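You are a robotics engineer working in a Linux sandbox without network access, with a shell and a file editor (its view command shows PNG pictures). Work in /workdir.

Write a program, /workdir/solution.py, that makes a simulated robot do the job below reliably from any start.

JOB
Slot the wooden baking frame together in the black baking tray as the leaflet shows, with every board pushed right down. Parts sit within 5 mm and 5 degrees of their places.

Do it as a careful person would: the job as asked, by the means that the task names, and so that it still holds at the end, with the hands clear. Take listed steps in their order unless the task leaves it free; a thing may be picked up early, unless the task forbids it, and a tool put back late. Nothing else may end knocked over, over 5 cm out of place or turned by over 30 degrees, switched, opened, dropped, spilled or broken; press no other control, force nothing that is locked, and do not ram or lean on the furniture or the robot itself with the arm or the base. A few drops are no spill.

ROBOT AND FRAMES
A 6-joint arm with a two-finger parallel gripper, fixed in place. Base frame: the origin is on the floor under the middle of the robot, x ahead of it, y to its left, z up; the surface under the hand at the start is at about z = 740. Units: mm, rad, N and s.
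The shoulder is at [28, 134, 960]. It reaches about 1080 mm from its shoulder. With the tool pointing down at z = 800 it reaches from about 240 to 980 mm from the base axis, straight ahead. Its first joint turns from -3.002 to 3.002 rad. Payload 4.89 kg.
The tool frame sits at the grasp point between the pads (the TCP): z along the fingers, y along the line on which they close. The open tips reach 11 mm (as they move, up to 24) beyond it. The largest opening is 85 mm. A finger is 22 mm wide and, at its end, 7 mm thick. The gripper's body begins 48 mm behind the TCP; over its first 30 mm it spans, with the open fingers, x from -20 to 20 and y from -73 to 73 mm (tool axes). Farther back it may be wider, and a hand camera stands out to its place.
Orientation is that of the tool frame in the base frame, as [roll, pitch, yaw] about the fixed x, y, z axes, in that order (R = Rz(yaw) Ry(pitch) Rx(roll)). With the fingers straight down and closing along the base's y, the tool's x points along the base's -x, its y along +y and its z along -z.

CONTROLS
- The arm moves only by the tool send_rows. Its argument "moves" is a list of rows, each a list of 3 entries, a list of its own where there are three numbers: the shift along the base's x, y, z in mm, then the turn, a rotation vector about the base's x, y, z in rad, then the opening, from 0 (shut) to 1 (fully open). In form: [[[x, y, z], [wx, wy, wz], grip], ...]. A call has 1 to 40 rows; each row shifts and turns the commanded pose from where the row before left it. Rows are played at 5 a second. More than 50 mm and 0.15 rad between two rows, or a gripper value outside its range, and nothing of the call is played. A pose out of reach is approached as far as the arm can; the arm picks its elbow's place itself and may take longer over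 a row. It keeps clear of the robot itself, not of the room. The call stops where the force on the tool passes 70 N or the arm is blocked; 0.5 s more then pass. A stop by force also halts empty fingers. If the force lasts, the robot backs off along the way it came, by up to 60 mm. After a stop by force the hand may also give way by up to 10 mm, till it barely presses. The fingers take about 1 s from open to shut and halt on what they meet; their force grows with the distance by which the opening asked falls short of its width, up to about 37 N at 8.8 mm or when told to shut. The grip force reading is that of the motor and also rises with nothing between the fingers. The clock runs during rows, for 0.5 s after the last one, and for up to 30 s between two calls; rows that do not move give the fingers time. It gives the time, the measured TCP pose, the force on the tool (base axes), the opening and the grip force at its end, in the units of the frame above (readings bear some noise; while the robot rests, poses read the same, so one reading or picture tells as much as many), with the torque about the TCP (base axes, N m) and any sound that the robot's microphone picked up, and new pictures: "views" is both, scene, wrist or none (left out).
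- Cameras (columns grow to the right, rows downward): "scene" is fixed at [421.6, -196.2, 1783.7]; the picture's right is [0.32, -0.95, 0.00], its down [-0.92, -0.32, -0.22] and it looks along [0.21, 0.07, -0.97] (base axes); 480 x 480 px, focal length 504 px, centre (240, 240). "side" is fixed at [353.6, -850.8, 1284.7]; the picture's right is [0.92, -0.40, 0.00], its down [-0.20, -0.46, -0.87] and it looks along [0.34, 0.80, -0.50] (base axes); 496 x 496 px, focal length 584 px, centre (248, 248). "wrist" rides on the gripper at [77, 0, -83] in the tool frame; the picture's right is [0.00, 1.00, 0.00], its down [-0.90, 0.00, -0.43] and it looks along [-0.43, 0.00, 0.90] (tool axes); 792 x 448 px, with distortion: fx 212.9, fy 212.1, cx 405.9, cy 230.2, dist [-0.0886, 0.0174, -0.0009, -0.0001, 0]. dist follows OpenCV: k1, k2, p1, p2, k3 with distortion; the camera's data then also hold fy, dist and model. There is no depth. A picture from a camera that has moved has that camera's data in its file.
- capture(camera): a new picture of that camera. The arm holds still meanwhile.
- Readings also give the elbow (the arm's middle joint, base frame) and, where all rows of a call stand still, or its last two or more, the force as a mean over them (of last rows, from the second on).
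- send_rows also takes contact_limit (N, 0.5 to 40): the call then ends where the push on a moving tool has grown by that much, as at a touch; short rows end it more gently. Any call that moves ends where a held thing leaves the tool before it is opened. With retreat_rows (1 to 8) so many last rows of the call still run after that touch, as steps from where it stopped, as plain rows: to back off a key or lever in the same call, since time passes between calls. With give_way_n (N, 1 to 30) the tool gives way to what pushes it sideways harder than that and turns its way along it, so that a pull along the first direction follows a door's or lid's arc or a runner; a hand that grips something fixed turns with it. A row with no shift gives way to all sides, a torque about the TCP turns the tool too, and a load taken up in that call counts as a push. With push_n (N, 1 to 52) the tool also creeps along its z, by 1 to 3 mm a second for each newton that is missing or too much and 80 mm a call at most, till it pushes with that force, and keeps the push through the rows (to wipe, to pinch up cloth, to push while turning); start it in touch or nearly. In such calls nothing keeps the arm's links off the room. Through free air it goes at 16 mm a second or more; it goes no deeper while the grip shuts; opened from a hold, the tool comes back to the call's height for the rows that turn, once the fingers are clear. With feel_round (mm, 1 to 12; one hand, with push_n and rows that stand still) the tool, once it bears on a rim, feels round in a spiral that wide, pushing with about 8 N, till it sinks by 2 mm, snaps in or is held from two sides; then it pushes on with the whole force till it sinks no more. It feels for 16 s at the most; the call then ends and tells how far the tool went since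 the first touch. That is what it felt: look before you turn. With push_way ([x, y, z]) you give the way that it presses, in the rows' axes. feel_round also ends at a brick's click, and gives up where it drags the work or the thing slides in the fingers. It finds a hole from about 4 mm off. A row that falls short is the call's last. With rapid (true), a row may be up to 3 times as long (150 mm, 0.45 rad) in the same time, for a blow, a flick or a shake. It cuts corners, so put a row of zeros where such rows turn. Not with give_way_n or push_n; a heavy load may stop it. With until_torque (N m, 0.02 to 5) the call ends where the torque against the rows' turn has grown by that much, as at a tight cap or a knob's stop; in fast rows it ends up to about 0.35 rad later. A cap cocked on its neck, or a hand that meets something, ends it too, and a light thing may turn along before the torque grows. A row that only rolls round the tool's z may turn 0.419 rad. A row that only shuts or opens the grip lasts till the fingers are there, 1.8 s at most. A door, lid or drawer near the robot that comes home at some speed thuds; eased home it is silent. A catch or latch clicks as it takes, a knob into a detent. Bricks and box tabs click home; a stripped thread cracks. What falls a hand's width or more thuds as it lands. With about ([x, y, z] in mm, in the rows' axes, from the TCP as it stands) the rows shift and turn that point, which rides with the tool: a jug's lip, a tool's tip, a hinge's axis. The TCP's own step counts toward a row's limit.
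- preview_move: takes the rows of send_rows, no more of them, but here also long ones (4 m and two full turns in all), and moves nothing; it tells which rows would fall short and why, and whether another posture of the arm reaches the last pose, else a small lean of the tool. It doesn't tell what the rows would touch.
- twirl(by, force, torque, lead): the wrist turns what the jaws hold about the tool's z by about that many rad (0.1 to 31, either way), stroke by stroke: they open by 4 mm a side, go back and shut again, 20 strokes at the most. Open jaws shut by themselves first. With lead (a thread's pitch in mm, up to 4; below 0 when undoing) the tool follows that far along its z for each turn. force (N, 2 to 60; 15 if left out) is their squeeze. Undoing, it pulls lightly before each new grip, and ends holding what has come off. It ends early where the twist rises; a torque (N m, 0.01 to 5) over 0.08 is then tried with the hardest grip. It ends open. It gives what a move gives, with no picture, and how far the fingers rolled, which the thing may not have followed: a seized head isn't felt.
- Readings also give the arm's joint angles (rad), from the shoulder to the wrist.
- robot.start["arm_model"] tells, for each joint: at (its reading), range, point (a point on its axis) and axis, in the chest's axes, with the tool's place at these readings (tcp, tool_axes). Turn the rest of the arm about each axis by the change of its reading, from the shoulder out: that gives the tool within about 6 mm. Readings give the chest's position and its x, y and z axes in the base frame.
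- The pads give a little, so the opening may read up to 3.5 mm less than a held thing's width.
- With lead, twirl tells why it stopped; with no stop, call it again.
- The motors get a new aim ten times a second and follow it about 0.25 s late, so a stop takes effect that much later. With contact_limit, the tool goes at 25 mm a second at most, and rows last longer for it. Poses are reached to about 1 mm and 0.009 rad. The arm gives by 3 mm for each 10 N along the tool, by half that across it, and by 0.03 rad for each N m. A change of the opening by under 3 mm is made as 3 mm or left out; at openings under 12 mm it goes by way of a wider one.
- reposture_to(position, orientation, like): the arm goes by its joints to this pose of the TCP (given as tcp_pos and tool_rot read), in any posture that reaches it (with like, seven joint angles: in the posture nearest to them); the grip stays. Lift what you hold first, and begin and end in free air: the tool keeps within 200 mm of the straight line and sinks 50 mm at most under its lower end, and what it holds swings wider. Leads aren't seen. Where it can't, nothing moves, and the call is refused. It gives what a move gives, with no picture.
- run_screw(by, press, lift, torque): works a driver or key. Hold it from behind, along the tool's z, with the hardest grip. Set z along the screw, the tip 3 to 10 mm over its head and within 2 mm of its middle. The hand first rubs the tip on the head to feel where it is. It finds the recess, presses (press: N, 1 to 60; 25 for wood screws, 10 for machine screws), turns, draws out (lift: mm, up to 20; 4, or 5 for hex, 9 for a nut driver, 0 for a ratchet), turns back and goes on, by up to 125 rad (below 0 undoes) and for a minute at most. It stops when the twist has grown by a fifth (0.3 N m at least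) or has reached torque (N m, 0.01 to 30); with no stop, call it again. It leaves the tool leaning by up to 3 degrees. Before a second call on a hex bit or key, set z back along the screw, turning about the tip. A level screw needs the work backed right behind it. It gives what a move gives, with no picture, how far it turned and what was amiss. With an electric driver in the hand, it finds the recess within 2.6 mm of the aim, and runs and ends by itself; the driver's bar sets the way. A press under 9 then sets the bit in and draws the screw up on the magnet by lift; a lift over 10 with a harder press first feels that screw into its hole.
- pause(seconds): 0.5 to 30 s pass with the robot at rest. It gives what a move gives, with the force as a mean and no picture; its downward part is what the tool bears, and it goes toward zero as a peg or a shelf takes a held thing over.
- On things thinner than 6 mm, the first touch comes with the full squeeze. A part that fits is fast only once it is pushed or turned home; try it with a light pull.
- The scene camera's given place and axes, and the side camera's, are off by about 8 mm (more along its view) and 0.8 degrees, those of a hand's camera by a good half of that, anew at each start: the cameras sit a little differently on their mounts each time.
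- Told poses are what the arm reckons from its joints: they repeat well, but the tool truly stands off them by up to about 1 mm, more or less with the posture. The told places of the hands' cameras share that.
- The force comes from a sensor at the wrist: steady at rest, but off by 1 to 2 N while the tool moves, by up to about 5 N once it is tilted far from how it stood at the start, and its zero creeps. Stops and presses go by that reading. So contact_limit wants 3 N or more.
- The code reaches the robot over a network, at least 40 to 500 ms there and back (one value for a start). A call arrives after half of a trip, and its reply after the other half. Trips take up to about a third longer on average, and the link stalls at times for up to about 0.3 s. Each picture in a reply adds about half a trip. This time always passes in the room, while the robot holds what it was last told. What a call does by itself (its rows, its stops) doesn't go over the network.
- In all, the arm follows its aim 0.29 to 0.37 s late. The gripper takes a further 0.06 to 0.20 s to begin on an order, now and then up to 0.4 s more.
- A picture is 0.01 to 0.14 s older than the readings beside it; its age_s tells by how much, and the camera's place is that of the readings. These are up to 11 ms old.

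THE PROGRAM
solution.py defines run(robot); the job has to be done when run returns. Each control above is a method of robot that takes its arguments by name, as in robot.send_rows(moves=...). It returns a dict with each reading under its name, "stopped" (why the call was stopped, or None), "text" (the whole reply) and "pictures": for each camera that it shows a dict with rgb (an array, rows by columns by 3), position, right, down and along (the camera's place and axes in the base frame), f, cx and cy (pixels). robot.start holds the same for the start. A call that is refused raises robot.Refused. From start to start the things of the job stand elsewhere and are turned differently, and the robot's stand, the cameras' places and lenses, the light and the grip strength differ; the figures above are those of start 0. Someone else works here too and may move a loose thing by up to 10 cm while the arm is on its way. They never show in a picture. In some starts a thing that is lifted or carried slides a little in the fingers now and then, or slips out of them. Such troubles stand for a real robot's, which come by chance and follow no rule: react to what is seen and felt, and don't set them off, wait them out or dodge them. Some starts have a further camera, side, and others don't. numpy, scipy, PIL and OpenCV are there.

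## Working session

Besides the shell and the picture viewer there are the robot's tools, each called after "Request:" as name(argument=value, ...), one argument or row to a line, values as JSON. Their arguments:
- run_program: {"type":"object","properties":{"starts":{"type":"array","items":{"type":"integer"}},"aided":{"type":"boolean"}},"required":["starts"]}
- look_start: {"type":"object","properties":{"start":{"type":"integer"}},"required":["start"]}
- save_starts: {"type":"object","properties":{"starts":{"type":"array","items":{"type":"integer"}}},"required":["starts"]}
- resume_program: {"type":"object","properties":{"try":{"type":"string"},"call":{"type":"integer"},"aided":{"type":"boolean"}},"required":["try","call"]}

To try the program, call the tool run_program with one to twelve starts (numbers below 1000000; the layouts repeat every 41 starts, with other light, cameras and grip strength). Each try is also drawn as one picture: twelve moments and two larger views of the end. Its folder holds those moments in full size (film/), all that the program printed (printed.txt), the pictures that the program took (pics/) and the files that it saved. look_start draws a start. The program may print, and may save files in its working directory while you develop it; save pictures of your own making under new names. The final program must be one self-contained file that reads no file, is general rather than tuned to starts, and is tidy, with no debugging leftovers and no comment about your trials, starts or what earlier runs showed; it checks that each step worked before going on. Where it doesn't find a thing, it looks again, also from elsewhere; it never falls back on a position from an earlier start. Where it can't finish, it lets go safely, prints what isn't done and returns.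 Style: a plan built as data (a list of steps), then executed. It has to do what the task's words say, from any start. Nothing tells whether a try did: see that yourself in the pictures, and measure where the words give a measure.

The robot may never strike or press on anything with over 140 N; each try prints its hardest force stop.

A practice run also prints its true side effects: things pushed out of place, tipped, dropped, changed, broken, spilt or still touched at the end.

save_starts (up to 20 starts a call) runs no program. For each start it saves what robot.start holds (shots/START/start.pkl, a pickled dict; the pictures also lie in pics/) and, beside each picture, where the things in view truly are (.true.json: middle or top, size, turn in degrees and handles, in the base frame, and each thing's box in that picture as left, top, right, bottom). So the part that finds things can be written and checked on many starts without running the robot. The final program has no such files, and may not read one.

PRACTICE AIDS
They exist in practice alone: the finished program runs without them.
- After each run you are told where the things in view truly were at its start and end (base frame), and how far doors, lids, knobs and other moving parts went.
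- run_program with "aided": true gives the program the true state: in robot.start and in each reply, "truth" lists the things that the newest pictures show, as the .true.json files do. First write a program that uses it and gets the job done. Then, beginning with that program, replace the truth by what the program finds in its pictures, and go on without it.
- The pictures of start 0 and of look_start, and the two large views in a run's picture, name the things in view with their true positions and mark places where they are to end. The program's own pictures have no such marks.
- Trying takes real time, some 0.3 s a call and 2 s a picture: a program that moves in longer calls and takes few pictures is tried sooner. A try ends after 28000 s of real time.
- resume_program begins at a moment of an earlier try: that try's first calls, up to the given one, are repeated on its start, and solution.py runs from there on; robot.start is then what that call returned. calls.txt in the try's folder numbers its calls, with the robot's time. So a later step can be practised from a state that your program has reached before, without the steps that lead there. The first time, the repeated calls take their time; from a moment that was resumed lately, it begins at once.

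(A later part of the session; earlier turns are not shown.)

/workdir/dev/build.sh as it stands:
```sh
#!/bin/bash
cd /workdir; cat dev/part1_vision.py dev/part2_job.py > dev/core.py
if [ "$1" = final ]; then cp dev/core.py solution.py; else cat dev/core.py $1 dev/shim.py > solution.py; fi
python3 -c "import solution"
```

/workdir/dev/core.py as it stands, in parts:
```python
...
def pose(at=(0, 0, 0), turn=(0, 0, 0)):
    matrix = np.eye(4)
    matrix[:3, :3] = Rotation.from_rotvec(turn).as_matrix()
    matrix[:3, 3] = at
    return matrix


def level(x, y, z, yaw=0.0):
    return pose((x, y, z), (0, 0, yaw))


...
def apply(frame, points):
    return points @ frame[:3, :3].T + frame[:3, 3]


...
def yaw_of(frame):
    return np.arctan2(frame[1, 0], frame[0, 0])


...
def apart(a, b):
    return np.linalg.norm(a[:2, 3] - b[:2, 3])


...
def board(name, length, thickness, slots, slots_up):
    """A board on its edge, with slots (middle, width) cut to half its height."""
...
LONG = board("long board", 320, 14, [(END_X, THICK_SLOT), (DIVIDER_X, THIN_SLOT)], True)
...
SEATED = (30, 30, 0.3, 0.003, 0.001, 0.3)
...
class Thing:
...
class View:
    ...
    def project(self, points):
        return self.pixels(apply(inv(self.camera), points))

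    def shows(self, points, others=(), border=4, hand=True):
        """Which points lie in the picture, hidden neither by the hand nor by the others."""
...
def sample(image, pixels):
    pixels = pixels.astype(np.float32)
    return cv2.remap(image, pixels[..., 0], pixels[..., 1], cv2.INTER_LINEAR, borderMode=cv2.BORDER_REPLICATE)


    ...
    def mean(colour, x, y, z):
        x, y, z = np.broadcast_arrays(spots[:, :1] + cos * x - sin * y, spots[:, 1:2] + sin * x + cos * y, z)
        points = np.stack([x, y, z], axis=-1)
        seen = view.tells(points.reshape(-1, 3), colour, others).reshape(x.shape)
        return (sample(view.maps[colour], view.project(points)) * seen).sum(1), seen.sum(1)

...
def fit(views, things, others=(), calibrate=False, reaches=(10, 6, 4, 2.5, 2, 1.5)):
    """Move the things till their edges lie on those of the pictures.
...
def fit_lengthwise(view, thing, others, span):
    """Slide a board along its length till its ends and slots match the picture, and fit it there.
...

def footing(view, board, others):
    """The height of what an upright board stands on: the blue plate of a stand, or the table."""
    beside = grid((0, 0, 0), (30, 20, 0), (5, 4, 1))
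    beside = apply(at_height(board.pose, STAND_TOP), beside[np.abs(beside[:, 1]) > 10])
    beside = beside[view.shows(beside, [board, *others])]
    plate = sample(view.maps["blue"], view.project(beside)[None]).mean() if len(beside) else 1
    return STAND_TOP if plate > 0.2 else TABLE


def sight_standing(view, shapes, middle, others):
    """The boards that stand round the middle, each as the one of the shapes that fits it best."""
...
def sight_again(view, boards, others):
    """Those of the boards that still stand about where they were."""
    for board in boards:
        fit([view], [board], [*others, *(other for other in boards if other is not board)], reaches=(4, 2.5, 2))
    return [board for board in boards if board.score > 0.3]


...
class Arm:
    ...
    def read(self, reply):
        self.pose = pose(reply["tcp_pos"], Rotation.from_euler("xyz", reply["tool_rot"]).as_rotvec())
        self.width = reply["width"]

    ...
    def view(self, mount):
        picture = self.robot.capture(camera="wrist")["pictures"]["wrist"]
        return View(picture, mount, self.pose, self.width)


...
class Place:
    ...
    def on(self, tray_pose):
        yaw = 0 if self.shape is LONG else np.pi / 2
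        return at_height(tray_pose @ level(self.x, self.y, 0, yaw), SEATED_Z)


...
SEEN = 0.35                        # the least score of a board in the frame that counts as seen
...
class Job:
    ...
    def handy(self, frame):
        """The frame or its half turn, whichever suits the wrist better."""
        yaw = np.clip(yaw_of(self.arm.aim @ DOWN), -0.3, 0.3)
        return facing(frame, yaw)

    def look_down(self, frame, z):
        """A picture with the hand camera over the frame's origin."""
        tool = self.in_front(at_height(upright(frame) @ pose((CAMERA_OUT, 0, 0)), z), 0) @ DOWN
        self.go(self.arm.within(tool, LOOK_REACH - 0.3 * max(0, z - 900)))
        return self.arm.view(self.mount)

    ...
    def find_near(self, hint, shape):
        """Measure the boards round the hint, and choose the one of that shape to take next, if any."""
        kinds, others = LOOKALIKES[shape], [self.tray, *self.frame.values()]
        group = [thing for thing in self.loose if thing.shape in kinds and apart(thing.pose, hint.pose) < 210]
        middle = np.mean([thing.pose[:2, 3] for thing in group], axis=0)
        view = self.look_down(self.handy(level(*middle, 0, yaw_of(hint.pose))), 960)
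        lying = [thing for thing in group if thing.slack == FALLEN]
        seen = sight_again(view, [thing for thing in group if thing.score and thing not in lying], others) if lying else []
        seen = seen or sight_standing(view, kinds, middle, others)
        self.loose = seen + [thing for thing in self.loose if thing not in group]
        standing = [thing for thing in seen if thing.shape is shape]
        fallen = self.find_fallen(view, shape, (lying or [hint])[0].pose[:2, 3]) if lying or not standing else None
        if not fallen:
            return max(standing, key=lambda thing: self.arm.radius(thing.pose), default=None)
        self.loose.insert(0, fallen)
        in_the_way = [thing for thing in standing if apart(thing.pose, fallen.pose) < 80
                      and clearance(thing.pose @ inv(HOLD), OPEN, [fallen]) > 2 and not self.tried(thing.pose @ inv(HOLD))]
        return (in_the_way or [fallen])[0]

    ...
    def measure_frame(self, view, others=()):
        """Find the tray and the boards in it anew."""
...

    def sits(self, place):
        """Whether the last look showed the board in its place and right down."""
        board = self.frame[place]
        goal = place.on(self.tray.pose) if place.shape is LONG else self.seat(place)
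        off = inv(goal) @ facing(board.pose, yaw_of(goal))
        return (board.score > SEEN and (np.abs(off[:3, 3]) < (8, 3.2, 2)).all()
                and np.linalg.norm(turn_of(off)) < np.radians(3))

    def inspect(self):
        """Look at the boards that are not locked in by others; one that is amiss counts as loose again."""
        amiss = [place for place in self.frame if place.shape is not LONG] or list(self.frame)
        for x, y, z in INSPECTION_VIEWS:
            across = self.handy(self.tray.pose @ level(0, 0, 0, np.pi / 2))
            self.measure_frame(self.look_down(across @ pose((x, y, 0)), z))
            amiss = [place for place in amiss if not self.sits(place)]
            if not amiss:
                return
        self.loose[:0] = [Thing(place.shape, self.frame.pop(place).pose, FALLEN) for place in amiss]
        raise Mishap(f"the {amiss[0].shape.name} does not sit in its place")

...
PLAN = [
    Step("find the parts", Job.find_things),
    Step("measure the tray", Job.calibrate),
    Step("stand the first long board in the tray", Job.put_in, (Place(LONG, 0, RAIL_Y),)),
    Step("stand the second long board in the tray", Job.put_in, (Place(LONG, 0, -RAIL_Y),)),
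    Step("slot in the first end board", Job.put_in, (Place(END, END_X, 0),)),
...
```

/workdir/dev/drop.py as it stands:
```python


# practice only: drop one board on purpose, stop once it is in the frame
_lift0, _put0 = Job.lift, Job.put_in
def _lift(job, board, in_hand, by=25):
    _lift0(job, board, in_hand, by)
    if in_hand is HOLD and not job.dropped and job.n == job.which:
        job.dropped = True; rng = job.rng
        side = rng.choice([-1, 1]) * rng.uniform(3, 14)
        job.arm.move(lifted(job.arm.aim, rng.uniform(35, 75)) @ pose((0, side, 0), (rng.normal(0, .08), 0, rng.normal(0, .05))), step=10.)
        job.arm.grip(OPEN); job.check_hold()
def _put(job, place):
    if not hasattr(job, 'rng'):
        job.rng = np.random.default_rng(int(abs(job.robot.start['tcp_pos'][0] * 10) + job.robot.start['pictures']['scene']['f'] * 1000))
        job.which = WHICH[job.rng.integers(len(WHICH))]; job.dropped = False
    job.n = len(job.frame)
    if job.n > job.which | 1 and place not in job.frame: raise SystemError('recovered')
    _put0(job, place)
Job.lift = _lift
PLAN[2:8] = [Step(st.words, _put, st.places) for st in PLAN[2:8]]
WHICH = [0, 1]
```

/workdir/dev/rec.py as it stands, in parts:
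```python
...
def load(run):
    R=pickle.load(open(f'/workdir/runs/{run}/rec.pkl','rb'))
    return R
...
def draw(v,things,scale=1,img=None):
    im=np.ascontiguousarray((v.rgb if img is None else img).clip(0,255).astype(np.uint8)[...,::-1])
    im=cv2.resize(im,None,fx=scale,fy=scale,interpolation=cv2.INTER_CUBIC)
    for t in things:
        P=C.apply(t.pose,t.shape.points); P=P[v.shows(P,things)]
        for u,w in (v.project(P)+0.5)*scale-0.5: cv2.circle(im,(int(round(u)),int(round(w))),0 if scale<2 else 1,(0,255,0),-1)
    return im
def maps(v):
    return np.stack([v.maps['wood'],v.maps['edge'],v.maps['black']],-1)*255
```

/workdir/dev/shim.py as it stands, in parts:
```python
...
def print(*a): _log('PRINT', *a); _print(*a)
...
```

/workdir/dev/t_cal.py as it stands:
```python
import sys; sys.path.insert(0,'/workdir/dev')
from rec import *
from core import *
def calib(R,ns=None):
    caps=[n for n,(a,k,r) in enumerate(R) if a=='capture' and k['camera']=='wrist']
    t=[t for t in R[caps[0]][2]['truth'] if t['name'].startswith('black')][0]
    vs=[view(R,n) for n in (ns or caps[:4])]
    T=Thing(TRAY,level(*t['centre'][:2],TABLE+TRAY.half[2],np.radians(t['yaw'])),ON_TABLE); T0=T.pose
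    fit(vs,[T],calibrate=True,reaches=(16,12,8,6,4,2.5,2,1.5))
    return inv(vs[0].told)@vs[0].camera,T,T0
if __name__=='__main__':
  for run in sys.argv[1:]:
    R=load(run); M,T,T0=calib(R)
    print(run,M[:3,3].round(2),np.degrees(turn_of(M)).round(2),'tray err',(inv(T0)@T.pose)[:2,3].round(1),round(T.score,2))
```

Request:
run_program(
  starts=[25,27,29,30,31],
  aided=true,
)

```text
start 25: the program ran to its end; ended at 248 s after 100 calls; force stops 0; side effects: none; picture: runs/020_start25/film.png
truly, at the start (base frame, mm): black baking tray middle [813.0, -88.0, 748.0], turned 160.0 degrees; long board middle [794.0, 206.0, 775.0], turned -9.0 degrees; end board middle [794.0, -480.0, 775.0], turned -68.0 degrees; thin divider middle [735.0, -504.0, 775.0], turned -68.0 degrees; long board middle [784.0, 143.0, 775.0], turned -9.0 degrees; end board middle [912.0, -432.0, 775.0], turned -68.0 degrees; thin divider middle [853.0, -456.0, 775.0], turned -68.0 degrees; drying stand middle [789.0, 175.0, 751.0], turned -9.0 degrees
truly, at the end (base frame, mm): black baking tray middle [813.0, -88.0, 748.0], turned 160.0 degrees; long board middle [750.0, -7.0, 781.0], turned 162.0 degrees; end board middle [794.0, -480.0, 775.0], turned -68.0 degrees; thin divider middle [735.0, -504.0, 775.0], turned -68.0 degrees; long board middle [710.0, -116.0, 781.0], turned -20.0 degrees; end board middle [912.0, -432.0, 775.0], turned -68.0 degrees; thin divider middle [853.0, -456.0, 775.0], turned -68.0 degrees; drying stand middle [789.0, 174.0, 751.0], turned -9.0 degrees; baking frame leaflet middle [1160.0, -230.0, 873.0], turned -85.0 degrees
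stand the first long board in the tray: the long board has slipped out of the fingers
recovered

start 27: the program ran to its end; ended at 282 s after 113 calls; force stops 0; side effects: none; picture: runs/020_start27/film.png
truly, at the start (base frame, mm): black baking tray middle [668.0, -32.0, 748.0], turned -15.0 degrees; long board middle [729.0, 246.0, 775.0], turned 5.0 degrees; end board middle [701.0, -324.0, 775.0], turned -86.0 degrees; thin divider middle [637.0, -328.0, 775.0], turned -86.0 degrees; long board middle [734.0, 182.0, 775.0], turned 5.0 degrees; end board middle [829.0, -315.0, 775.0], turned -86.0 degrees; thin divider middle [765.0, -319.0, 775.0], turned -86.0 degrees; drying stand middle [731.0, 214.0, 751.0], turned 5.0 degrees
truly, at the end (base frame, mm): black baking tray middle [668.0, -32.0, 748.0], turned -15.0 degrees; long board middle [652.0, -88.0, 773.0], turned -15.0 degrees; end board middle [701.0, -324.0, 775.0], turned -86.0 degrees; thin divider middle [637.0, -328.0, 775.0], turned -86.0 degrees; long board middle [684.0, 27.0, 773.0], turned -15.0 degrees; end board middle [829.0, -315.0, 775.0], turned -86.0 degrees; thin divider middle [765.0, -319.0, 775.0], turned -86.0 degrees; drying stand middle [731.0, 214.0, 751.0], turned 5.0 degrees; baking frame leaflet middle [991.0, -164.0, 873.0], turned -90.0 degrees; drying stand middle [733.0, -321.0, 751.0], turned -86.0 degrees
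stand the first long board in the tray: the long board has slipped out of the fingers
stand the first long board in the tray: the long board is not under the hand
stand the first long board in the tray: the long board is not under the hand
stand the first long board in the tray: the long board is not under the hand
stand the first long board in the tray: the long board is not under the hand
recovered

start 29: the program ran to its end; ended at 217 s after 98 calls; force stops 0; side effects: none; picture: runs/020_start29/film.png
truly, at the start (base frame, mm): black baking tray middle [705.0, -224.0, 748.0], turned -98.0 degrees; long board middle [728.0, 84.0, 775.0], turned -6.0 degrees; end board middle [643.0, -520.0, 775.0], turned -91.0 degrees; thin divider middle [579.0, -519.0, 775.0], turned -91.0 degrees; long board middle [721.0, 20.0, 775.0], turned -6.0 degrees; end board middle [771.0, -522.0, 775.0], turned -91.0 degrees; thin divider middle [707.0, -521.0, 775.0], turned -91.0 degrees; drying stand middle [725.0, 52.0, 751.0], turned -6.0 degrees
truly, at the end (base frame, mm): black baking tray middle [705.0, -224.0, 748.0], turned -98.0 degrees; long board middle [645.0, -217.0, 773.0], turned 82.0 degrees; end board middle [643.0, -520.0, 775.0], turned -91.0 degrees; thin divider middle [579.0, -519.0, 775.0], turned -91.0 degrees; long board middle [764.0, -235.0, 773.0], turned -98.0 degrees; end board middle [771.0, -522.0, 775.0], turned -91.0 degrees; thin divider middle [707.0, -521.0, 775.0], turned -91.0 degrees; baking frame leaflet middle [1050.0, -218.0, 873.0], turned -81.0 degrees; drying stand middle [725.0, 55.0, 751.0], turned -6.0 degrees; drying stand middle [675.0, -520.0, 751.0], turned -91.0 degrees
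stand the second long board in the tray: the long board has slipped out of the fingers
recovered

start 30: the program ran to its end; ended at 169 s after 76 calls; force stops 0; side effects: none; picture: runs/020_start30/film.png
truly, at the start (base frame, mm): black baking tray middle [669.0, -83.0, 748.0], turned 159.0 degrees; long board middle [711.0, 190.0, 775.0], turned 4.0 degrees; end board middle [665.0, -376.0, 775.0], turned -92.0 degrees; thin divider middle [601.0, -373.0, 775.0], turned -92.0 degrees; long board middle [715.0, 126.0, 775.0], turned 4.0 degrees; end board middle [793.0, -382.0, 775.0], turned -92.0 degrees; thin divider middle [729.0, -379.0, 775.0], turned -92.0 degrees
truly, at the end (base frame, mm): black baking tray middle [669.0, -83.0, 748.0], turned 159.0 degrees; long board middle [649.0, -139.0, 773.0], turned -21.0 degrees; end board middle [665.0, -376.0, 775.0], turned -92.0 degrees; thin divider middle [601.0, -373.0, 775.0], turned -92.0 degrees; long board middle [691.0, -27.0, 773.0], turned -21.0 degrees; end board middle [793.0, -382.0, 775.0], turned -92.0 degrees; thin divider middle [729.0, -379.0, 775.0], turned -92.0 degrees; drying stand middle [713.0, 157.0, 751.0], turned 4.0 degrees; baking frame leaflet middle [1030.0, -52.0, 873.0], turned -90.0 degrees; drying stand middle [697.0, -378.0, 751.0], turned -92.0 degrees
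stand the first long board in the tray: the long board has slipped out of the fingers
stand the first long board in the tray: the long board has slipped out of the fingers
recovered

start 31: the program ran to its end; ended at 182 s after 80 calls; force stops 0; side effects: none; picture: runs/020_start31/film.png
truly, at the start (base frame, mm): black baking tray middle [698.0, -135.0, 748.0], turned -66.0 degrees; long board middle [659.0, 191.0, 775.0], turned -11.0 degrees; end board middle [658.0, -489.0, 775.0], turned -122.0 degrees; thin divider middle [604.0, -455.0, 775.0], turned -122.0 degrees; long board middle [646.0, 129.0, 775.0], turned -11.0 degrees; end board middle [766.0, -558.0, 775.0], turned -122.0 degrees; thin divider middle [712.0, -523.0, 775.0], turned -122.0 degrees
truly, at the end (base frame, mm): black baking tray middle [698.0, -135.0, 748.0], turned -66.0 degrees; long board middle [642.0, -159.0, 773.0], turned -66.0 degrees; end board middle [658.0, -489.0, 775.0], turned -122.0 degrees; thin divider middle [604.0, -455.0, 775.0], turned -122.0 degrees; long board middle [751.0, -110.0, 773.0], turned -66.0 degrees; end board middle [766.0, -558.0, 775.0], turned -122.0 degrees; thin divider middle [712.0, -523.0, 775.0], turned -122.0 degrees; baking frame leaflet middle [1004.0, -248.0, 873.0], turned -87.0 degrees; drying stand middle [651.0, 161.0, 751.0], turned -10.0 degrees; drying stand middle [685.0, -506.0, 751.0], turned -122.0 degrees
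stand the first long board in the tray: the long board has slipped out of the fingers
stand the first long board in the tray: the fingers met something above the long board
recovered
```

```bash
cd /workdir; grep -E "mount|held|  tray|found|PRINT|== put_down" runs/020_start25/log.txt | cut -c1-220; dev/lg 020_start25 "== put_down" 0 16 170
```

```text
   found (821.5 -96.7 747.8 y-20.43 p0.00 r0.00) l(805.8 198.9 775.0 y-10.22 p0.00 r0.00)0.00 l(794.3 136.3 775.0 y-10.17 p0.00 r0.00)0.00 e(799.4 -489.5 775.0 y-67.94 p0.00 r0.00)0.00 e(919.2 -442.1 775.0 y-68.02 p0.00 
   mount [-3.59 -1.12 -0.35] [0.29 0.08 0.12] tray (812.8 -89.8 747.8 y-19.96 p0.00 r0.00) 0.99 scene [-9.  7.  0.]
PRINT stand the first long board in the tray: the long board has slipped out of the fingers
== put_down ['long board']
   held (3.0 -1.3 0.2 y0.04 p-0.00 r-0.01) 0.83
   tray (812.7 -90.1 747.8 y-19.97 p0.00 r-0.00) 0.99 
   held (1.6 -1.1 0.2 y-0.01 p0.00 r-0.01) 0.81
   tray (812.6 -89.8 747.8 y-19.95 p0.00 r0.00) 1.0 l(-0.5 1.4 0.1 y0.72 p-0.00 r-0.01)0.49
== put_down ['long board']
   held (-1.2 -1.4 0.2 y-0.15 p0.00 r-0.01) 0.88
   tray (812.8 -89.9 747.8 y-20.03 p0.00 r0.00) 0.93 l(-3.5 3.4 0.3 y1.78 p0.01 r-0.14)0.65
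   held (-1.4 -1.5 0.6 y-0.08 p0.00 r-0.02) 0.85
   tray (812.7 -89.8 747.8 y-19.97 p0.00 r0.00) 0.99 l(-0.5 1.3 0.4 y0.82 p0.01 r-0.09)0.50 l(-0.1 0.7 0.1 y0.27 p-0.00 r0.08)0.41
PRINT recovered
== put_down ['long board']
  #64 t173 n17 d[-109.4, -260.6, 78.3]  -> [758.9, -134.2, 894.4] F [-0.5, -0.1, -1.5] w 14.1  
  #65 capture wrist
     TRUTH long (678 -105 878 y-20 t0)
   held (3.0 -1.3 0.2 y0.04 p-0.00 r-0.01) 0.83
   tray (812.7 -90.1 747.8 y-19.97 p0.00 r-0.00) 0.99 
  #66 t176 n8 d[30.5, -10.0, -84.2]  -> [790.0, -144.4, 810.1] F [-0.4, -0.2, -1.7] w 14.1  
  #67 capture wrist
     TRUTH long (709 -115 793 y-20 t0)
   held (1.6 -1.1 0.2 y-0.01 p0.00 r-0.01) 0.81
  #69 t180 n6 d[0.0, 0.0, -15.0] cl6 -> [790.8, -145.0, 795.6] F [0.9, -0.3, 2.0] w 14.1  
  #70 t182 n11 d[0.0, 0.0, -13.0] cl10 -> [790.8, -145.3, 793.7] F [-0.2, -0.6, 2.9] w 14.1 STOP in row 8: 
  #71 t184 n4 d[0.0, 0.0, 0.0]  -> [790.6, -145.2, 793.7] F [-0.5, -0.2, 0.1] w 38.4  
  #72 t189 n19 d[39.7, 104.1, 106.3]  -> [830.5, -40.4, 899.1] F [-0.6, -0.9, -0.3] w 38.4  
  #73 capture wrist
     TRUTH long (710 -116 781 y-20 t3)
   tray (812.6 -89.8 747.8 y-19.95 p0.00 r0.00) 1.0 l(-0.5 1.4 0.1 y0.72 p-0.00 r-0.01)0.49
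```

```bash
cd /workdir; dev/rs 020 27 34; dev/rs 020 30 14; dev/rs 020 31 14; grep sight_standing runs/020_start2[57]/log.txt | cut -c1-150
```

```text
--- 020_start27
! the long board has slipped out of the fingers
long (727 238 769 y3 t90) long (734 183 775 y5 t0)
sight_again 0.0s l(735.0 183.2 775.2 y4.76 r0.00)0.75
sight_fallen 1.5s l(728.4 238.4 769.2 y2.74 r-89.70)0.92
patch (583.6 337.8 747.0 y15.00 r90.00) -165.0 1
pinch w20 [877.5 259.5 793. ] [-0.  0. -1.]
long (583 338 747 y15 t90)
pinch w20 [432.3 326.5 770.7] [ 0.13 -0.48 -0.87]
long (583 341 769 y15 t0)
! the long board is not under the hand
! the long board is not under the hand
! the long board is not under the hand
! the long board is not under the hand
long (618 -78 877 y-15 t0)
long (652 -88 793 y-15 t0)
long (652 -88 773 y-15 t0)
long (649 38 876 y-15 t0)
long (683 27 793 y-15 t0)
long (684 27 773 y-15 t0)
PRINT recovered
--- 020_start30
! the long board has slipped out of the fingers
long (711 189 775 y4 t0) long (714 126 775 y3 t0)
sight_again 0.0s l(714.7 123.5 774.3 y3.27 r0.02)0.77
sight_fallen 2.4s l(711.2 187.0 774.9 y3.52 r-0.24)0.64
#36 t88 n17 d[-99.5, -252.0, 77.1]  -> [710.4, 111.5, 894.0] F [-0.1, -0.2, 0.4] w 0.0 LEFT
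! the long board has slipped out of the fingers
long (711 190 775 y3 t0) long (714 126 775 y4 t0)
sight_again 0.0s
long (616 -128 873 y-21 t0)
long (649 -139 792 y-21 t0)
long (649 -139 773 y-21 t0)
long (658 -16 877 y-21 t0)
long (691 -27 793 y-21 t0)
long (691 -27 773 y-21 t0)
--- 020_start31
! the long board has slipped out of the fingers
long (657 213 775 y5 t0)
sight_again 0.0s l(646.0 127.0 773.1 y-10.93 r0.00)0.79
sight_fallen 2.5s l(619.5 209.1 774.8 y4.97 r0.07)0.55
patch (637.3 422.2 747.0 y0.00 r90.00) 180.0 -1
pinch w20 [770.6 201.  769.6] [-0.06  0.7  -0.71]
! the fingers met something above the long board
long (646 129 775 y-10 t0) long (656 218 775 y5 t7)
sight_again 0.0s l(645.5 127.6 773.5 y-9.82 r-0.01)0.77
sight_fallen 2.2s l(655.5 216.7 775.3 y5.41 p-1.75 r-6.48)0.69
long (628 -129 876 y-66 t0)
long (643 -158 792 y-66 t0)
long (642 -159 773 y-66 t0)
long (737 -78 878 y-65 t0)
runs/020_start25/log.txt:   sight_standing 1.1s l(794.0 204.9 774.4 y-9.26 p-0.01 r0.03)0.76 l(783.5 141.5 773.3 y-9.27 p-0.01 r-0.00)0.73
runs/020_start25/log.txt:   sight_standing 1.7s l(870.1 125.4 773.7 y-9.19 p-0.00 r0.19)0.79 l(708.6 300.3 769.2 y0.17 p-0.00 r-0.19)0.80 l(683.9 155.
runs/020_start25/log.txt:   sight_standing 0.9s
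runs/020_start27/log.txt:   sight_standing 1.0s l(729.7 246.5 774.0 y4.44 p0.01 r0.00)0.69 l(735.0 182.6 775.0 y4.51 p-0.00 r-0.03)0.78
runs/020_start27/log.txt:   sight_standing 1.2s l(584.1 340.9 768.8 y15.19 p0.00 r-0.03)0.88 l(734.8 182.5 774.1 y4.73 p-0.00 r-0.22)0.91
runs/020_start27/log.txt:   sight_standing 1.1s l(584.5 341.1 769.1 y15.17 p0.01 r-0.09)0.87 l(734.9 182.5 774.2 y4.69 p-0.01 r-0.23)0.88
runs/020_start27/log.txt:   sight_standing 0.7s l(584.1 340.9 767.7 y15.15 p0.00 r-0.06)0.85 l(734.8 182.5 774.4 y4.68 p-0.00 r-0.21)0.90
runs/020_start27/log.txt:   sight_standing 1.0s l(583.9 340.7 767.6 y15.11 p0.00 r-0.05)0.82 l(734.9 182.0 773.6 y4.70 p-0.01 r-0.26)0.91
runs/020_start27/log.txt:   sight_standing 1.5s l(584.2 340.9 769.2 y15.19 p0.01 r-0.05)0.90
runs/020_start27/log.txt:   sight_standing 0.5s l(734.7 183.1 775.1 y4.68 p0.01 r-0.00)0.91
```

```bash
cd /workdir; grep -B3 "not under" runs/020_start27/log.txt | cut -c1-150 | head -9; python3 - <<'E'
import sys,re; sys.path.insert(0,'dev')
from rec import *
from core import *
from t_cal import calib
R=load('020_start27'); M,T,T0=calib(R)
L=open('runs/020_start27/log.txt').read().split('\n')
i=[k for k,l in enumerate(L) if 'not under' in l][0]
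n=int([re.match(r'  #(\d+) capture',x).group(1) for x in L[i-4:i] if 'capture' in x][-1])
v=view(R,n,M); t=Thing(LONG,level(734.8,182.5,774.1,np.radians(4.73)),SEATED)
a=draw(v,[t],2)[:620,560:1060]
fit([v],[t]); print(t.score,t.pose[:3,3]); print(fit_lengthwise(v,t,[],20),t.score,t.pose[:3,3])
b=cv2.resize(v.rgb[...,::-1].astype(np.uint8),None,fx=2,fy=2)[:620,560:1060]; c=cv2.resize(maps(v).astype(np.uint8),None,fx=2,fy=2)[:620,560:1060]
cv2.imwrite('dev/t.png',np.hstack([a,b,c]))
E
```

```text
   sight_standing 1.2s l(584.1 340.9 768.8 y15.19 p0.00 r-0.03)0.88 l(734.8 182.5 774.1 y4.73 p-0.00 r-0.22)0.91
  #60 t165 n11 d[76.4, -175.3, -126.9]  -> [734.5, 182.5, 832.8] F [0.4, -0.2, 0.1] w 37.9  
  #61 capture wrist
PRINT stand the first long board in the tray: the long board is not under the hand
--
   sight_standing 1.1s l(584.5 341.1 769.1 y15.17 p0.01 r-0.09)0.87 l(734.9 182.5 774.2 y4.69 p-0.01 r-0.23)0.88
  #64 t174 n11 d[76.4, -178.4, -126.8]  -> [734.6, 182.6, 832.5] F [0.6, -0.2, 0.9] w 37.9  
  #65 capture wrist
PRINT stand the first long board in the tray: the long board is not under the hand
0.9313725490196079 [735.57936644 182.73017474 774.20699066]
True 0.9362745098039216 [735.54374178 182.74143888 774.27984289]
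```

View /workdir/dev/t.png

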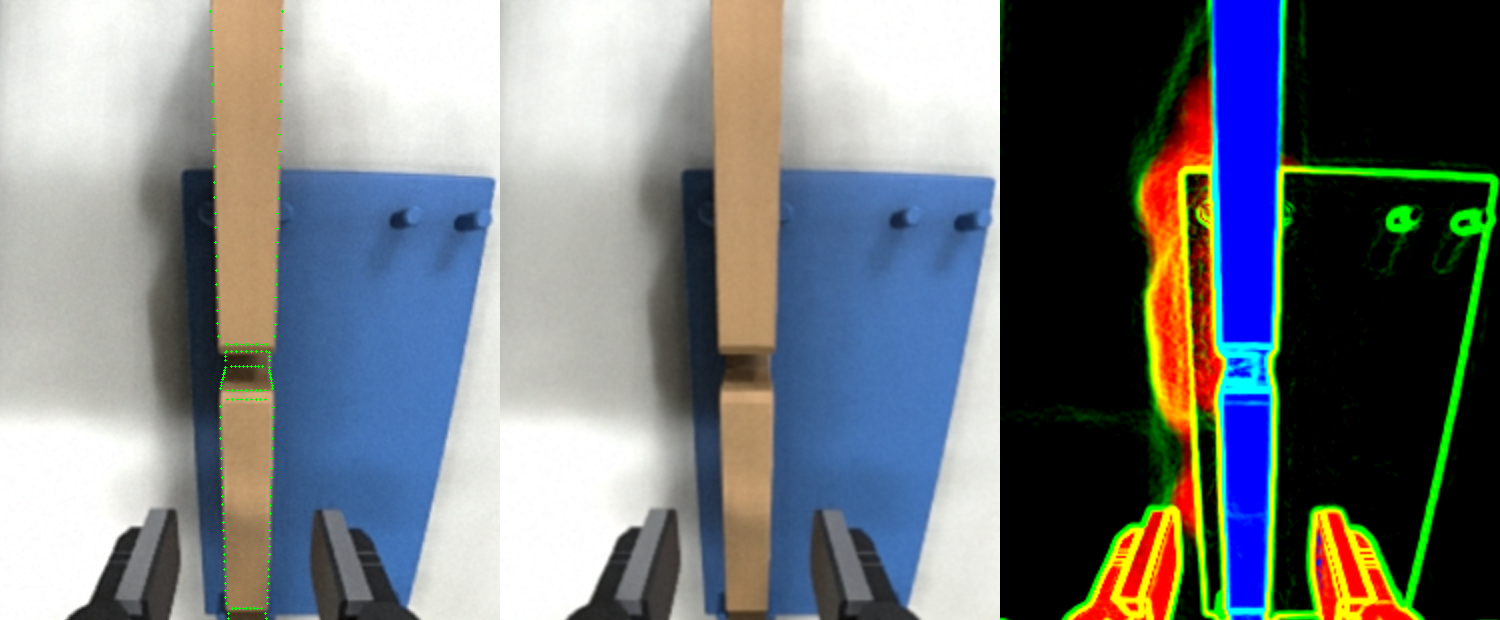

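```bash
cd /workdir; python3 - <<'E'
def rep(a,b,n=1):
    global s
    assert s.count(a)==n,(a,s.count(a)); s=s.replace(a,b)
p='dev/part1_vision.py'; s=open(p).read()
rep('''def footing(''','''def cover(view, board):
    """How much of the board, where it is in view, shows as wood."""
    points = apply(board.pose, board.shape.core)
    points = points[view.shows(points)]
    return sample(view.maps["wood"], view.project(points)[None]).mean() if len(points) else 0.0


def footing(''')
open(p,'w').write(s)
p='dev/part2_job.py'; s=open(p).read()
rep('''        view = self.look_down(self.handy(level(*middle, 0, yaw_of(hint.pose))), 960)
''','''        broadside = np.pi / 2 if shape is LONG else 0.0    # or its ends would be out of the picture
        view = self.look_down(self.handy(level(*middle, 0, yaw_of(hint.pose) + broadside)), 960)
''')
rep('''        seen = sight_again(view, [thing for thing in group if thing.score and thing not in lying], others) if lying else []
        seen = seen or sight_standing(view, kinds, middle, others)
        self.loose = seen + [thing for thing in self.loose if thing not in group]
''','''        known = [thing for thing in group if lying and thing.score and thing not in lying]
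        seen = sight_again(view, known, others) or sight_standing(view, kinds, middle, others)
        self.loose = seen + [thing for thing in self.loose if thing not in group
                             and all(apart(thing.pose, board.pose) > 30 for board in seen)]
''')
rep('''    def sits(self, place):
        """Whether the last look showed the board in its place and right down."""
''','''    def sits(self, view, place):
        """Whether the view shows the board in its place and right down."""
''')
rep('''        return (board.score > SEEN and (np.abs(off[:3, 3]) < (8, 3.2, 2)).all()
                and''','''        return (board.score > SEEN and cover(view, board) > 0.85 and (np.abs(off[:3, 3]) < (8, 3.2, 2)).all()
                and''')
rep('''            self.measure_frame(self.look_down(across @ pose((x, y, 0)), z))
            amiss = [place for place in amiss if not self.sits(place)]
''','''            view = self.look_down(across @ pose((x, y, 0)), z)
            self.measure_frame(view)
            amiss = [place for place in amiss if not self.sits(view, place)]
''')
open(p,'w').write(s)
E
sed -i 's/^WHICH = .*/WHICH = [2, 3, 4, 4, 5]/' dev/drop.py; dev/build.sh dev/drop.py
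cat > dev/t_cover.py <<'E'
import sys,re,glob,json; sys.path.insert(0,'/workdir/dev')
from rec import *
from core import *
from t_cal import calib
for run in sys.argv[1:]:
    R=load(run); M,T,T0=calib(R); L=open(f'/workdir/runs/{run}/log.txt').read().split('\n'); out=[]
    for i,l in enumerate(L):
        if l.startswith('   tray') and not any(x.startswith('   held') for x in L[i-2:i+2]):
            n=int([re.match(r'  #(\d+) capture',x).group(1) for x in L[i-3:i] if 'capture' in x][-1]); v=view(R,n,M)
            x,y,z,yaw=map(float,re.match(r'   tray \((\S+) (\S+) (\S+) y(\S+)',l).groups()); tp=level(x,y,z,np.radians(yaw))
            B=re.findall(r'([let])\((\S+) (\S+) (\S+) y',l); c=[]
            for k in range(len(B)):
                pl=PLAN[2+k].places[0]
                c.append(max(cover(v,Thing(pl.shape,pl.on(q)@pose(list(map(float,B[k][1:]))))) for q in ([tp,tp@level(0,0,0,np.pi)] if len(B) in(1,3,5) and k==len(B)-1 and run[:3]!='020' else [tp])))
            out.append(min(c))
    print(run,np.round(out,2))
E
python3 dev/t_cover.py 020_start25 $(ls runs | grep ^015)
```

```text
020_start25 [0.  0.7]
015_start14 [1.   1.   1.   1.   1.   0.79]
015_start16 [1. 1. 1. 1. 1. 1.]
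015_start17 [1. 1. 1. 1. 1. 1.]
015_start18 [1. 1. 1. 1. 1. 1.]
015_start19 [1. 1. 1. 1. 1.]
015_start20 [1. 1. 1. 1. 1. 1.]
015_start21 [1. 1. 1. 1. 1.]
015_start22 [1. 1. 1. 1. 1. 1.]
015_start23 [1.   1.   1.   1.   0.95 1.  ]
015_start4 [1. 1. 1. 1. 1. 1.]
015_start5 [1.   1.   1.   1.   1.   0.95]
015_start6 [1. 1. 1. 1. 1. 1.]
```

```bash
cd /workdir; python3 - <<'E'
import sys,re; sys.path.insert(0,'dev')
from rec import *
from core import *
R=load('015_start14'); n=max(i for i,r in enumerate(R) if r[0]=='capture'); v=view(R,n)
cv2.imwrite('dev/t.png',np.hstack([v.rgb[:300,150:650,::-1],maps(v)[:300,150:650]]))
E
```

```text
[ WARN:0@0.649] global loadsave.cpp:1063 imwrite_ Unsupported depth image for selected encoder is fallbacked to CV_8U.
```

View /workdir/dev/t.png

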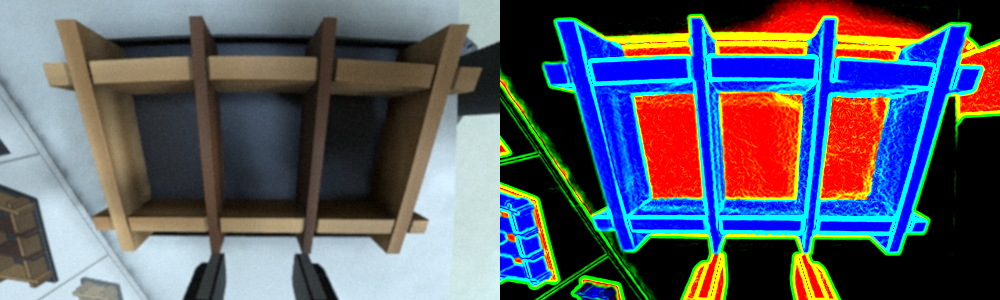

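```bash
cd /workdir; python3 - <<'E'
p='dev/part1_vision.py'; s=open(p).read()
s=s.replace('''    """How much of the board, where it is in view, shows as wood."""
    points = apply(board.pose, board.shape.core)
''','''    """How much of the board's upper half, where it is in view, shows as wood."""
    points = apply(board.pose, board.shape.core[board.shape.core[:, 2] > 0])
''')
open(p,'w').write(s)
E
dev/build.sh dev/drop.py; python3 dev/t_cover.py 020_start25 015_start14 015_start23 015_start5
```

```text
020_start25 [0.   0.69]
015_start14 [1. 1. 1. 1. 1. 1.]
015_start23 [1. 1. 1. 1. 1. 1.]
015_start5 [1.   1.   1.   1.   1.   0.95]
```

Request:
run_program(
  starts=[32,33,34,36,37,38],
  aided=true,
)

```text
start 32: the program ran to its end; ended at 371 s after 161 calls; force stops 0; side effects: none; picture: runs/021_start32/film.png
truly, at the start (base frame, mm): black baking tray middle [671.0, -170.0, 748.0], turned 58.0 degrees; long board middle [656.0, 162.0, 775.0], turned 10.0 degrees; end board middle [713.0, -548.0, 775.0], turned -93.0 degrees; thin divider middle [649.0, -545.0, 775.0], turned -93.0 degrees; long board middle [667.0, 99.0, 775.0], turned 10.0 degrees; end board middle [841.0, -554.0, 775.0], turned -93.0 degrees; thin divider middle [777.0, -551.0, 775.0], turned -93.0 degrees
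truly, at the end (base frame, mm): black baking tray middle [671.0, -170.0, 748.0], turned 58.0 degrees; long board middle [621.0, -138.0, 773.0], turned 58.0 degrees; end board middle [602.0, -281.0, 773.0], turned -32.0 degrees; thin divider middle [580.0, -542.0, 775.0], turned -92.0 degrees; long board middle [723.0, -200.0, 773.0], turned 58.0 degrees; end board middle [741.0, -57.0, 773.0], turned -32.0 degrees; thin divider middle [709.0, -548.0, 775.0], turned -92.0 degrees; baking frame leaflet middle [958.0, -167.0, 873.0], turned -89.0 degrees; drying stand middle [661.0, 130.0, 751.0], turned 10.0 degrees; drying stand middle [677.0, -547.0, 751.0], turned -92.0 degrees
slot in the first end board: the end board has slipped out of the fingers
slot in the first end board: the fingers did not close on the end board
recovered

start 33: the program ran to its end; ended at 726 s after 245 calls; force stops 0; side effects: none; picture: runs/021_start33/film.png
truly, at the start (base frame, mm): black baking tray middle [712.0, -9.0, 748.0], turned 81.0 degrees; long board middle [719.0, 312.0, 775.0], turned 8.0 degrees; end board middle [687.0, -403.0, 775.0], turned -75.0 degrees; thin divider middle [626.0, -420.0, 775.0], turned -75.0 degrees; long board middle [728.0, 249.0, 775.0], turned 8.0 degrees; end board middle [811.0, -369.0, 775.0], turned -75.0 degrees; thin divider middle [749.0, -386.0, 775.0], turned -75.0 degrees; drying stand middle [718.0, -394.0, 751.0], turned -75.0 degrees
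truly, at the end (base frame, mm): black baking tray middle [712.0, -9.0, 748.0], turned 81.0 degrees; long board middle [655.0, 0.0, 773.0], turned 81.0 degrees; end board middle [693.0, -139.0, 773.0], turned -9.0 degrees; thin divider middle [669.0, -268.0, 748.0], turned -46.0 degrees; long board middle [773.0, -19.0, 773.0], turned 81.0 degrees; end board middle [735.0, 121.0, 773.0], turned -9.0 degrees; thin divider middle [721.0, 34.0, 773.0], turned 171.0 degrees; drying stand middle [718.0, -394.0, 751.0], turned -75.0 degrees; baking frame leaflet middle [1020.0, -79.0, 873.0], turned -87.0 degrees
slot in the first divider: the thin divider has slipped out of the fingers
slot in the first divider: the thin divider has slipped out of the fingers
slot in the second divider: the thin divider has slipped out of the fingers
slot in the second divider: the thin divider is not under the hand
slot in the second divider: the thin divider is not under the hand
slot in the second divider: the thin divider is not under the hand
slot in the second divider: the thin divider is not under the hand
slot in the second divider: the thin divider is not under the hand
slot in the second divider: the thin divider is not under the hand
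slot in the second divider: the thin divider is not under the hand
Not done: slot in the second divider; take the hand away

start 34: the program ran to its end; ended at 297 s after 138 calls; force stops 0; side effects: none; picture: runs/021_start34/film.png
truly, at the start (base frame, mm): black baking tray middle [618.0, -200.0, 748.0], turned 162.0 degrees; long board middle [695.0, 146.0, 775.0], turned -4.0 degrees; end board middle [645.0, -478.0, 775.0], turned -127.0 degrees; thin divider middle [594.0, -439.0, 775.0], turned -127.0 degrees; long board middle [690.0, 82.0, 775.0], turned -4.0 degrees; end board middle [747.0, -555.0, 775.0], turned -127.0 degrees; thin divider middle [696.0, -516.0, 775.0], turned -127.0 degrees; drying stand middle [692.0, 114.0, 751.0], turned -4.0 degrees
truly, at the end (base frame, mm): black baking tray middle [618.0, -200.0, 748.0], turned 162.0 degrees; long board middle [600.0, -257.0, 773.0], turned -18.0 degrees; end board middle [744.0, -241.0, 773.0], turned -109.0 degrees; thin divider middle [594.0, -439.0, 775.0], turned -127.0 degrees; long board middle [638.0, -144.0, 773.0], turned -18.0 degrees; end board middle [494.0, -159.0, 773.0], turned -109.0 degrees; thin divider middle [696.0, -516.0, 775.0], turned -127.0 degrees; drying stand middle [692.0, 114.0, 751.0], turned -4.0 degrees; baking frame leaflet middle [954.0, -293.0, 873.0], turned -90.0 degrees; drying stand middle [670.0, -497.0, 751.0], turned -127.0 degrees
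slot in the first end board: the end board has slipped out of the fingers
recovered

start 36: the program ran to its end; ended at 448 s after 198 calls; force stops 0; side effects: none; picture: runs/021_start36/film.png
truly, at the start (base frame, mm): black baking tray middle [671.0, -77.0, 748.0], turned -110.0 degrees; long board middle [678.0, 249.0, 775.0], turned 2.0 degrees; end board middle [766.0, -388.0, 775.0], turned -102.0 degrees; thin divider middle [704.0, -375.0, 775.0], turned -102.0 degrees; long board middle [680.0, 185.0, 775.0], turned 2.0 degrees; end board middle [891.0, -416.0, 775.0], turned -102.0 degrees; thin divider middle [829.0, -402.0, 775.0], turned -102.0 degrees
truly, at the end (base frame, mm): black baking tray middle [671.0, -77.0, 748.0], turned -110.0 degrees; long board middle [616.0, -58.0, 773.0], turned 70.0 degrees; end board middle [628.0, -202.0, 773.0], turned -20.0 degrees; thin divider middle [658.0, -120.0, 773.0], turned -19.0 degrees; long board middle [730.0, -98.0, 773.0], turned 70.0 degrees; end board middle [717.0, 47.0, 773.0], turned -20.0 degrees; thin divider middle [688.0, -36.0, 773.0], turned -20.0 degrees; baking frame leaflet middle [1022.0, -87.0, 873.0], turned -85.0 degrees; drying stand middle [795.0, -395.0, 751.0], turned -102.0 degrees; drying stand middle [679.0, 217.0, 751.0], turned 2.0 degrees
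slot in the first divider: the thin divider has slipped out of the fingers
The frame stands in the tray, with every board right down.

start 37: the program ran to its end; ended at 390 s after 188 calls; force stops 0; side effects: none; picture: runs/021_start37/film.png
truly, at the start (base frame, mm): black baking tray middle [720.0, -53.0, 748.0], turned 66.0 degrees; long board middle [804.0, 287.0, 775.0], turned 0.0 degrees; end board middle [809.0, -387.0, 775.0], turned -80.0 degrees; thin divider middle [746.0, -398.0, 775.0], turned -80.0 degrees; long board middle [804.0, 223.0, 775.0], turned 0.0 degrees; end board middle [935.0, -366.0, 775.0], turned -80.0 degrees; thin divider middle [872.0, -376.0, 775.0], turned -80.0 degrees
truly, at the end (base frame, mm): black baking tray middle [720.0, -53.0, 748.0], turned 66.0 degrees; long board middle [666.0, -28.0, 773.0], turned 66.0 degrees; end board middle [667.0, -174.0, 773.0], turned -24.0 degrees; thin divider middle [703.0, -93.0, 773.0], turned -24.0 degrees; long board middle [775.0, -77.0, 773.0], turned 66.0 degrees; end board middle [774.0, 68.0, 773.0], turned -24.0 degrees; thin divider middle [739.0, -12.0, 773.0], turned -24.0 degrees; baking frame leaflet middle [1071.0, -15.0, 873.0], turned -89.0 degrees; drying stand middle [838.0, -382.0, 751.0], turned -80.0 degrees; drying stand middle [804.0, 255.0, 751.0], turned 0.0 degrees
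slot in the first divider: the thin divider has slipped out of the fingers
The frame stands in the tray, with every board right down.

start 38: the program ran to its end; ended at 373 s after 144 calls; force stops 0; side effects: none; picture: runs/021_start38/film.png
truly, at the start (base frame, mm): black baking tray middle [612.0, -187.0, 748.0], turned 97.0 degrees; long board middle [588.0, 137.0, 775.0], turned -9.0 degrees; end board middle [673.0, -516.0, 775.0], turned -100.0 degrees; thin divider middle [610.0, -505.0, 775.0], turned -100.0 degrees; long board middle [577.0, 74.0, 775.0], turned -9.0 degrees; end board middle [800.0, -537.0, 775.0], turned -100.0 degrees; thin divider middle [737.0, -527.0, 775.0], turned -100.0 degrees; drying stand middle [582.0, 105.0, 751.0], turned -9.0 degrees
truly, at the end (base frame, mm): black baking tray middle [612.0, -187.0, 748.0], turned 97.0 degrees; long board middle [552.0, -196.0, 773.0], turned -83.0 degrees; end board middle [628.0, -320.0, 773.0], turned -173.0 degrees; thin divider middle [594.0, -502.0, 775.0], turned -100.0 degrees; long board middle [671.0, -181.0, 773.0], turned -83.0 degrees; end board middle [596.0, -57.0, 773.0], turned -173.0 degrees; thin divider middle [721.0, -524.0, 775.0], turned -100.0 degrees; baking frame leaflet middle [916.0, -208.0, 873.0], turned -94.0 degrees; drying stand middle [582.0, 105.0, 751.0], turned -9.0 degrees; drying stand middle [689.0, -518.0, 751.0], turned -100.0 degrees
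slot in the second end board: the end board has slipped out of the fingers
recovered
```

```bash
cd /workdir; grep -v " n2 d" runs/021_start33/log.txt | awk '/slipped/{c++} c>=1' | grep -E "TRUTH|PRINT|sight_|maybe|left the|pinch w|patch|==" | sed 's/^ *//; s/PRINT [^:]*: /! /; s/TRUTH //; s/ p-\?0\.[0-9]*//g; s/STOP in row.*/LEFT/' | cut -c1-170 | head -48; dev/rs 021 32 12
```

```text
! the thin divider has slipped out of the fingers
== fetch ['thin divider']
thin (727 -390 766 y-71 t90)
sight_again 0.0s t(624.5 -421.1 774.8 y-74.64 r-0.18)0.89
maybe_fallen 11.5s t(723.7 -392.2 758.4 y-70.05 r60.00)0.98 t(724.3 -393.4 766.5 y-70.08 r90.00)0.98 t(721.6 -389.5 780.4 y-74.49 r60.00)0.93 t(721.6 -397.5 789.4 y-70.85
sight_fallen 1.9s t(725.7 -391.5 766.7 y-70.67 r89.79)0.85
== stand_up ['thin divider']
patch (604.9 433.5 744.5 y45.00 r90.00) 45.0 -1
== lay_flat ['thin divider', '']
== take_by ['', 'thin divider', '']
pinch w58 [ 725.7 -391.5  783.1] [ 0. -0. -1.]
#121 t324 n39 d[-120.7, 824.9, -7.2]  -> [687.8, -132.9, 894.8] F [0.2, -0.2, 0.4] w 4.8 LEFT
! the thin divider has slipped out of the fingers
== fetch ['thin divider']
end b(692 -139 773 y-9 t0) thin (652 -236 744 y-24 t90)
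sight_again 0.0s
sight_standing 2.8s
maybe_fallen 16.2s t(652.3 -236.4 744.5 y-26.39 r90.00)0.98 t(651.5 -229.1 758.4 y-21.92 r60.00)0.93 t(661.0 -228.9 767.4 y-27.50 r30.00)0.91 t(657.8 -228.6 766.5 y-28.01
sight_fallen 2.0s t(651.3 -237.4 744.7 y-24.35 r89.64)0.86
== stand_up ['thin divider']
patch (604.9 449.5 744.5 y45.00 r90.00) 45.0 -1
== lay_flat ['thin divider', '']
== take_by ['', 'thin divider', '']
pinch w58 [ 651.3 -237.5  761.1] [ 0.    0.01 -1.  ]
== lower ['']
thin (604 448 744 y-135 t90)
== take_by ['', 'thin divider', '']
pinch w22 [543.4 395.6 767.7] [-0.35  0.35 -0.87]
== lower ['']
thin (602 449 769 y-134 t0)
sight_again 0.0s
sight_standing 0.7s t(601.5 447.6 768.9 y45.62 r-0.00)0.89
== put_down ['thin divider']
thin (722 33 876 y171 t0)
thin (720 34 838 y171 t0)
end b(735 121 773 y-9 t0) long (655 0 773 y81 t0) long (773 -19 773 y81 t0) thin (721 34 773 y171 t0)
== fetch ['thin divider']
sight_again 0.0s
sight_standing 0.7s t(624.7 -420.8 774.5 y-74.80 r-0.00)0.97
== put_down ['thin divider']
#186 t520 n19 d[81.2, 367.1, 77.3]  -> [662.3, -252.0, 894.7] F [0.6, 0.4, 0.1] w 0.0 LEFT
! the thin divider has slipped out of the fingers
== fetch ['thin divider']
thin (669 -268 748 y-46 t91)
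sight_again 0.0s
sight_standing 2.0s t(692.2 -263.2 769.0 y-45.60 r0.00)0.81
maybe_fallen 8.9s t(669.6 -269.3 744.5 y-46.90 r90.00)0.98 t(672.4 -266.3 758.4 y-46.06 r60.00)0.98 t(669.5 -274.8 767.4 y-46.67 r30.00)0.91 t(665.7 -272.5 766.5 y-44.58 
sight_fallen 1.9s t(668.1 -269.0 747.8 y-45.73 p-1.92 r87.93)0.87
--- 021_start32
! the end board has slipped out of the fingers
end b(817 -545 758 y-89 t113)
sight_again 0.0s e(646.1 -545.1 774.8 y87.51 r-0.03)0.79 t(580.2 -542.0 774.8 y87.51 r0.18)0.92 t(710.2 -548.0 775.0 y87.50 r0.20)
sight_fallen 2.2s e(818.6 -544.7 757.4 y-89.48 r67.30)0.77
patch (571.7 296.6 747.0 y15.00 r90.00) -165.0 1
pinch w22 [ 801. -466.  790.] [ 0.13  0.   -0.99]
! the fingers did not close on the end board
end b(856 -628 747 y-92 t90)
sight_again 0.0s e(646.4 -545.1 775.2 y87.49 r-0.06)0.73 t(710.4 -547.8 775.1 y87.47 r0.20)0.99
sight_fallen 2.0s e(857.1 -627.8 747.4 y88.05 r89.46)0.91
patch (571.7 296.6 747.0 y15.00 r90.00) -165.0 1
pinch w22 [ 839.3 -548.3  772.3] [ 0.25 -0.01 -0.97]
```

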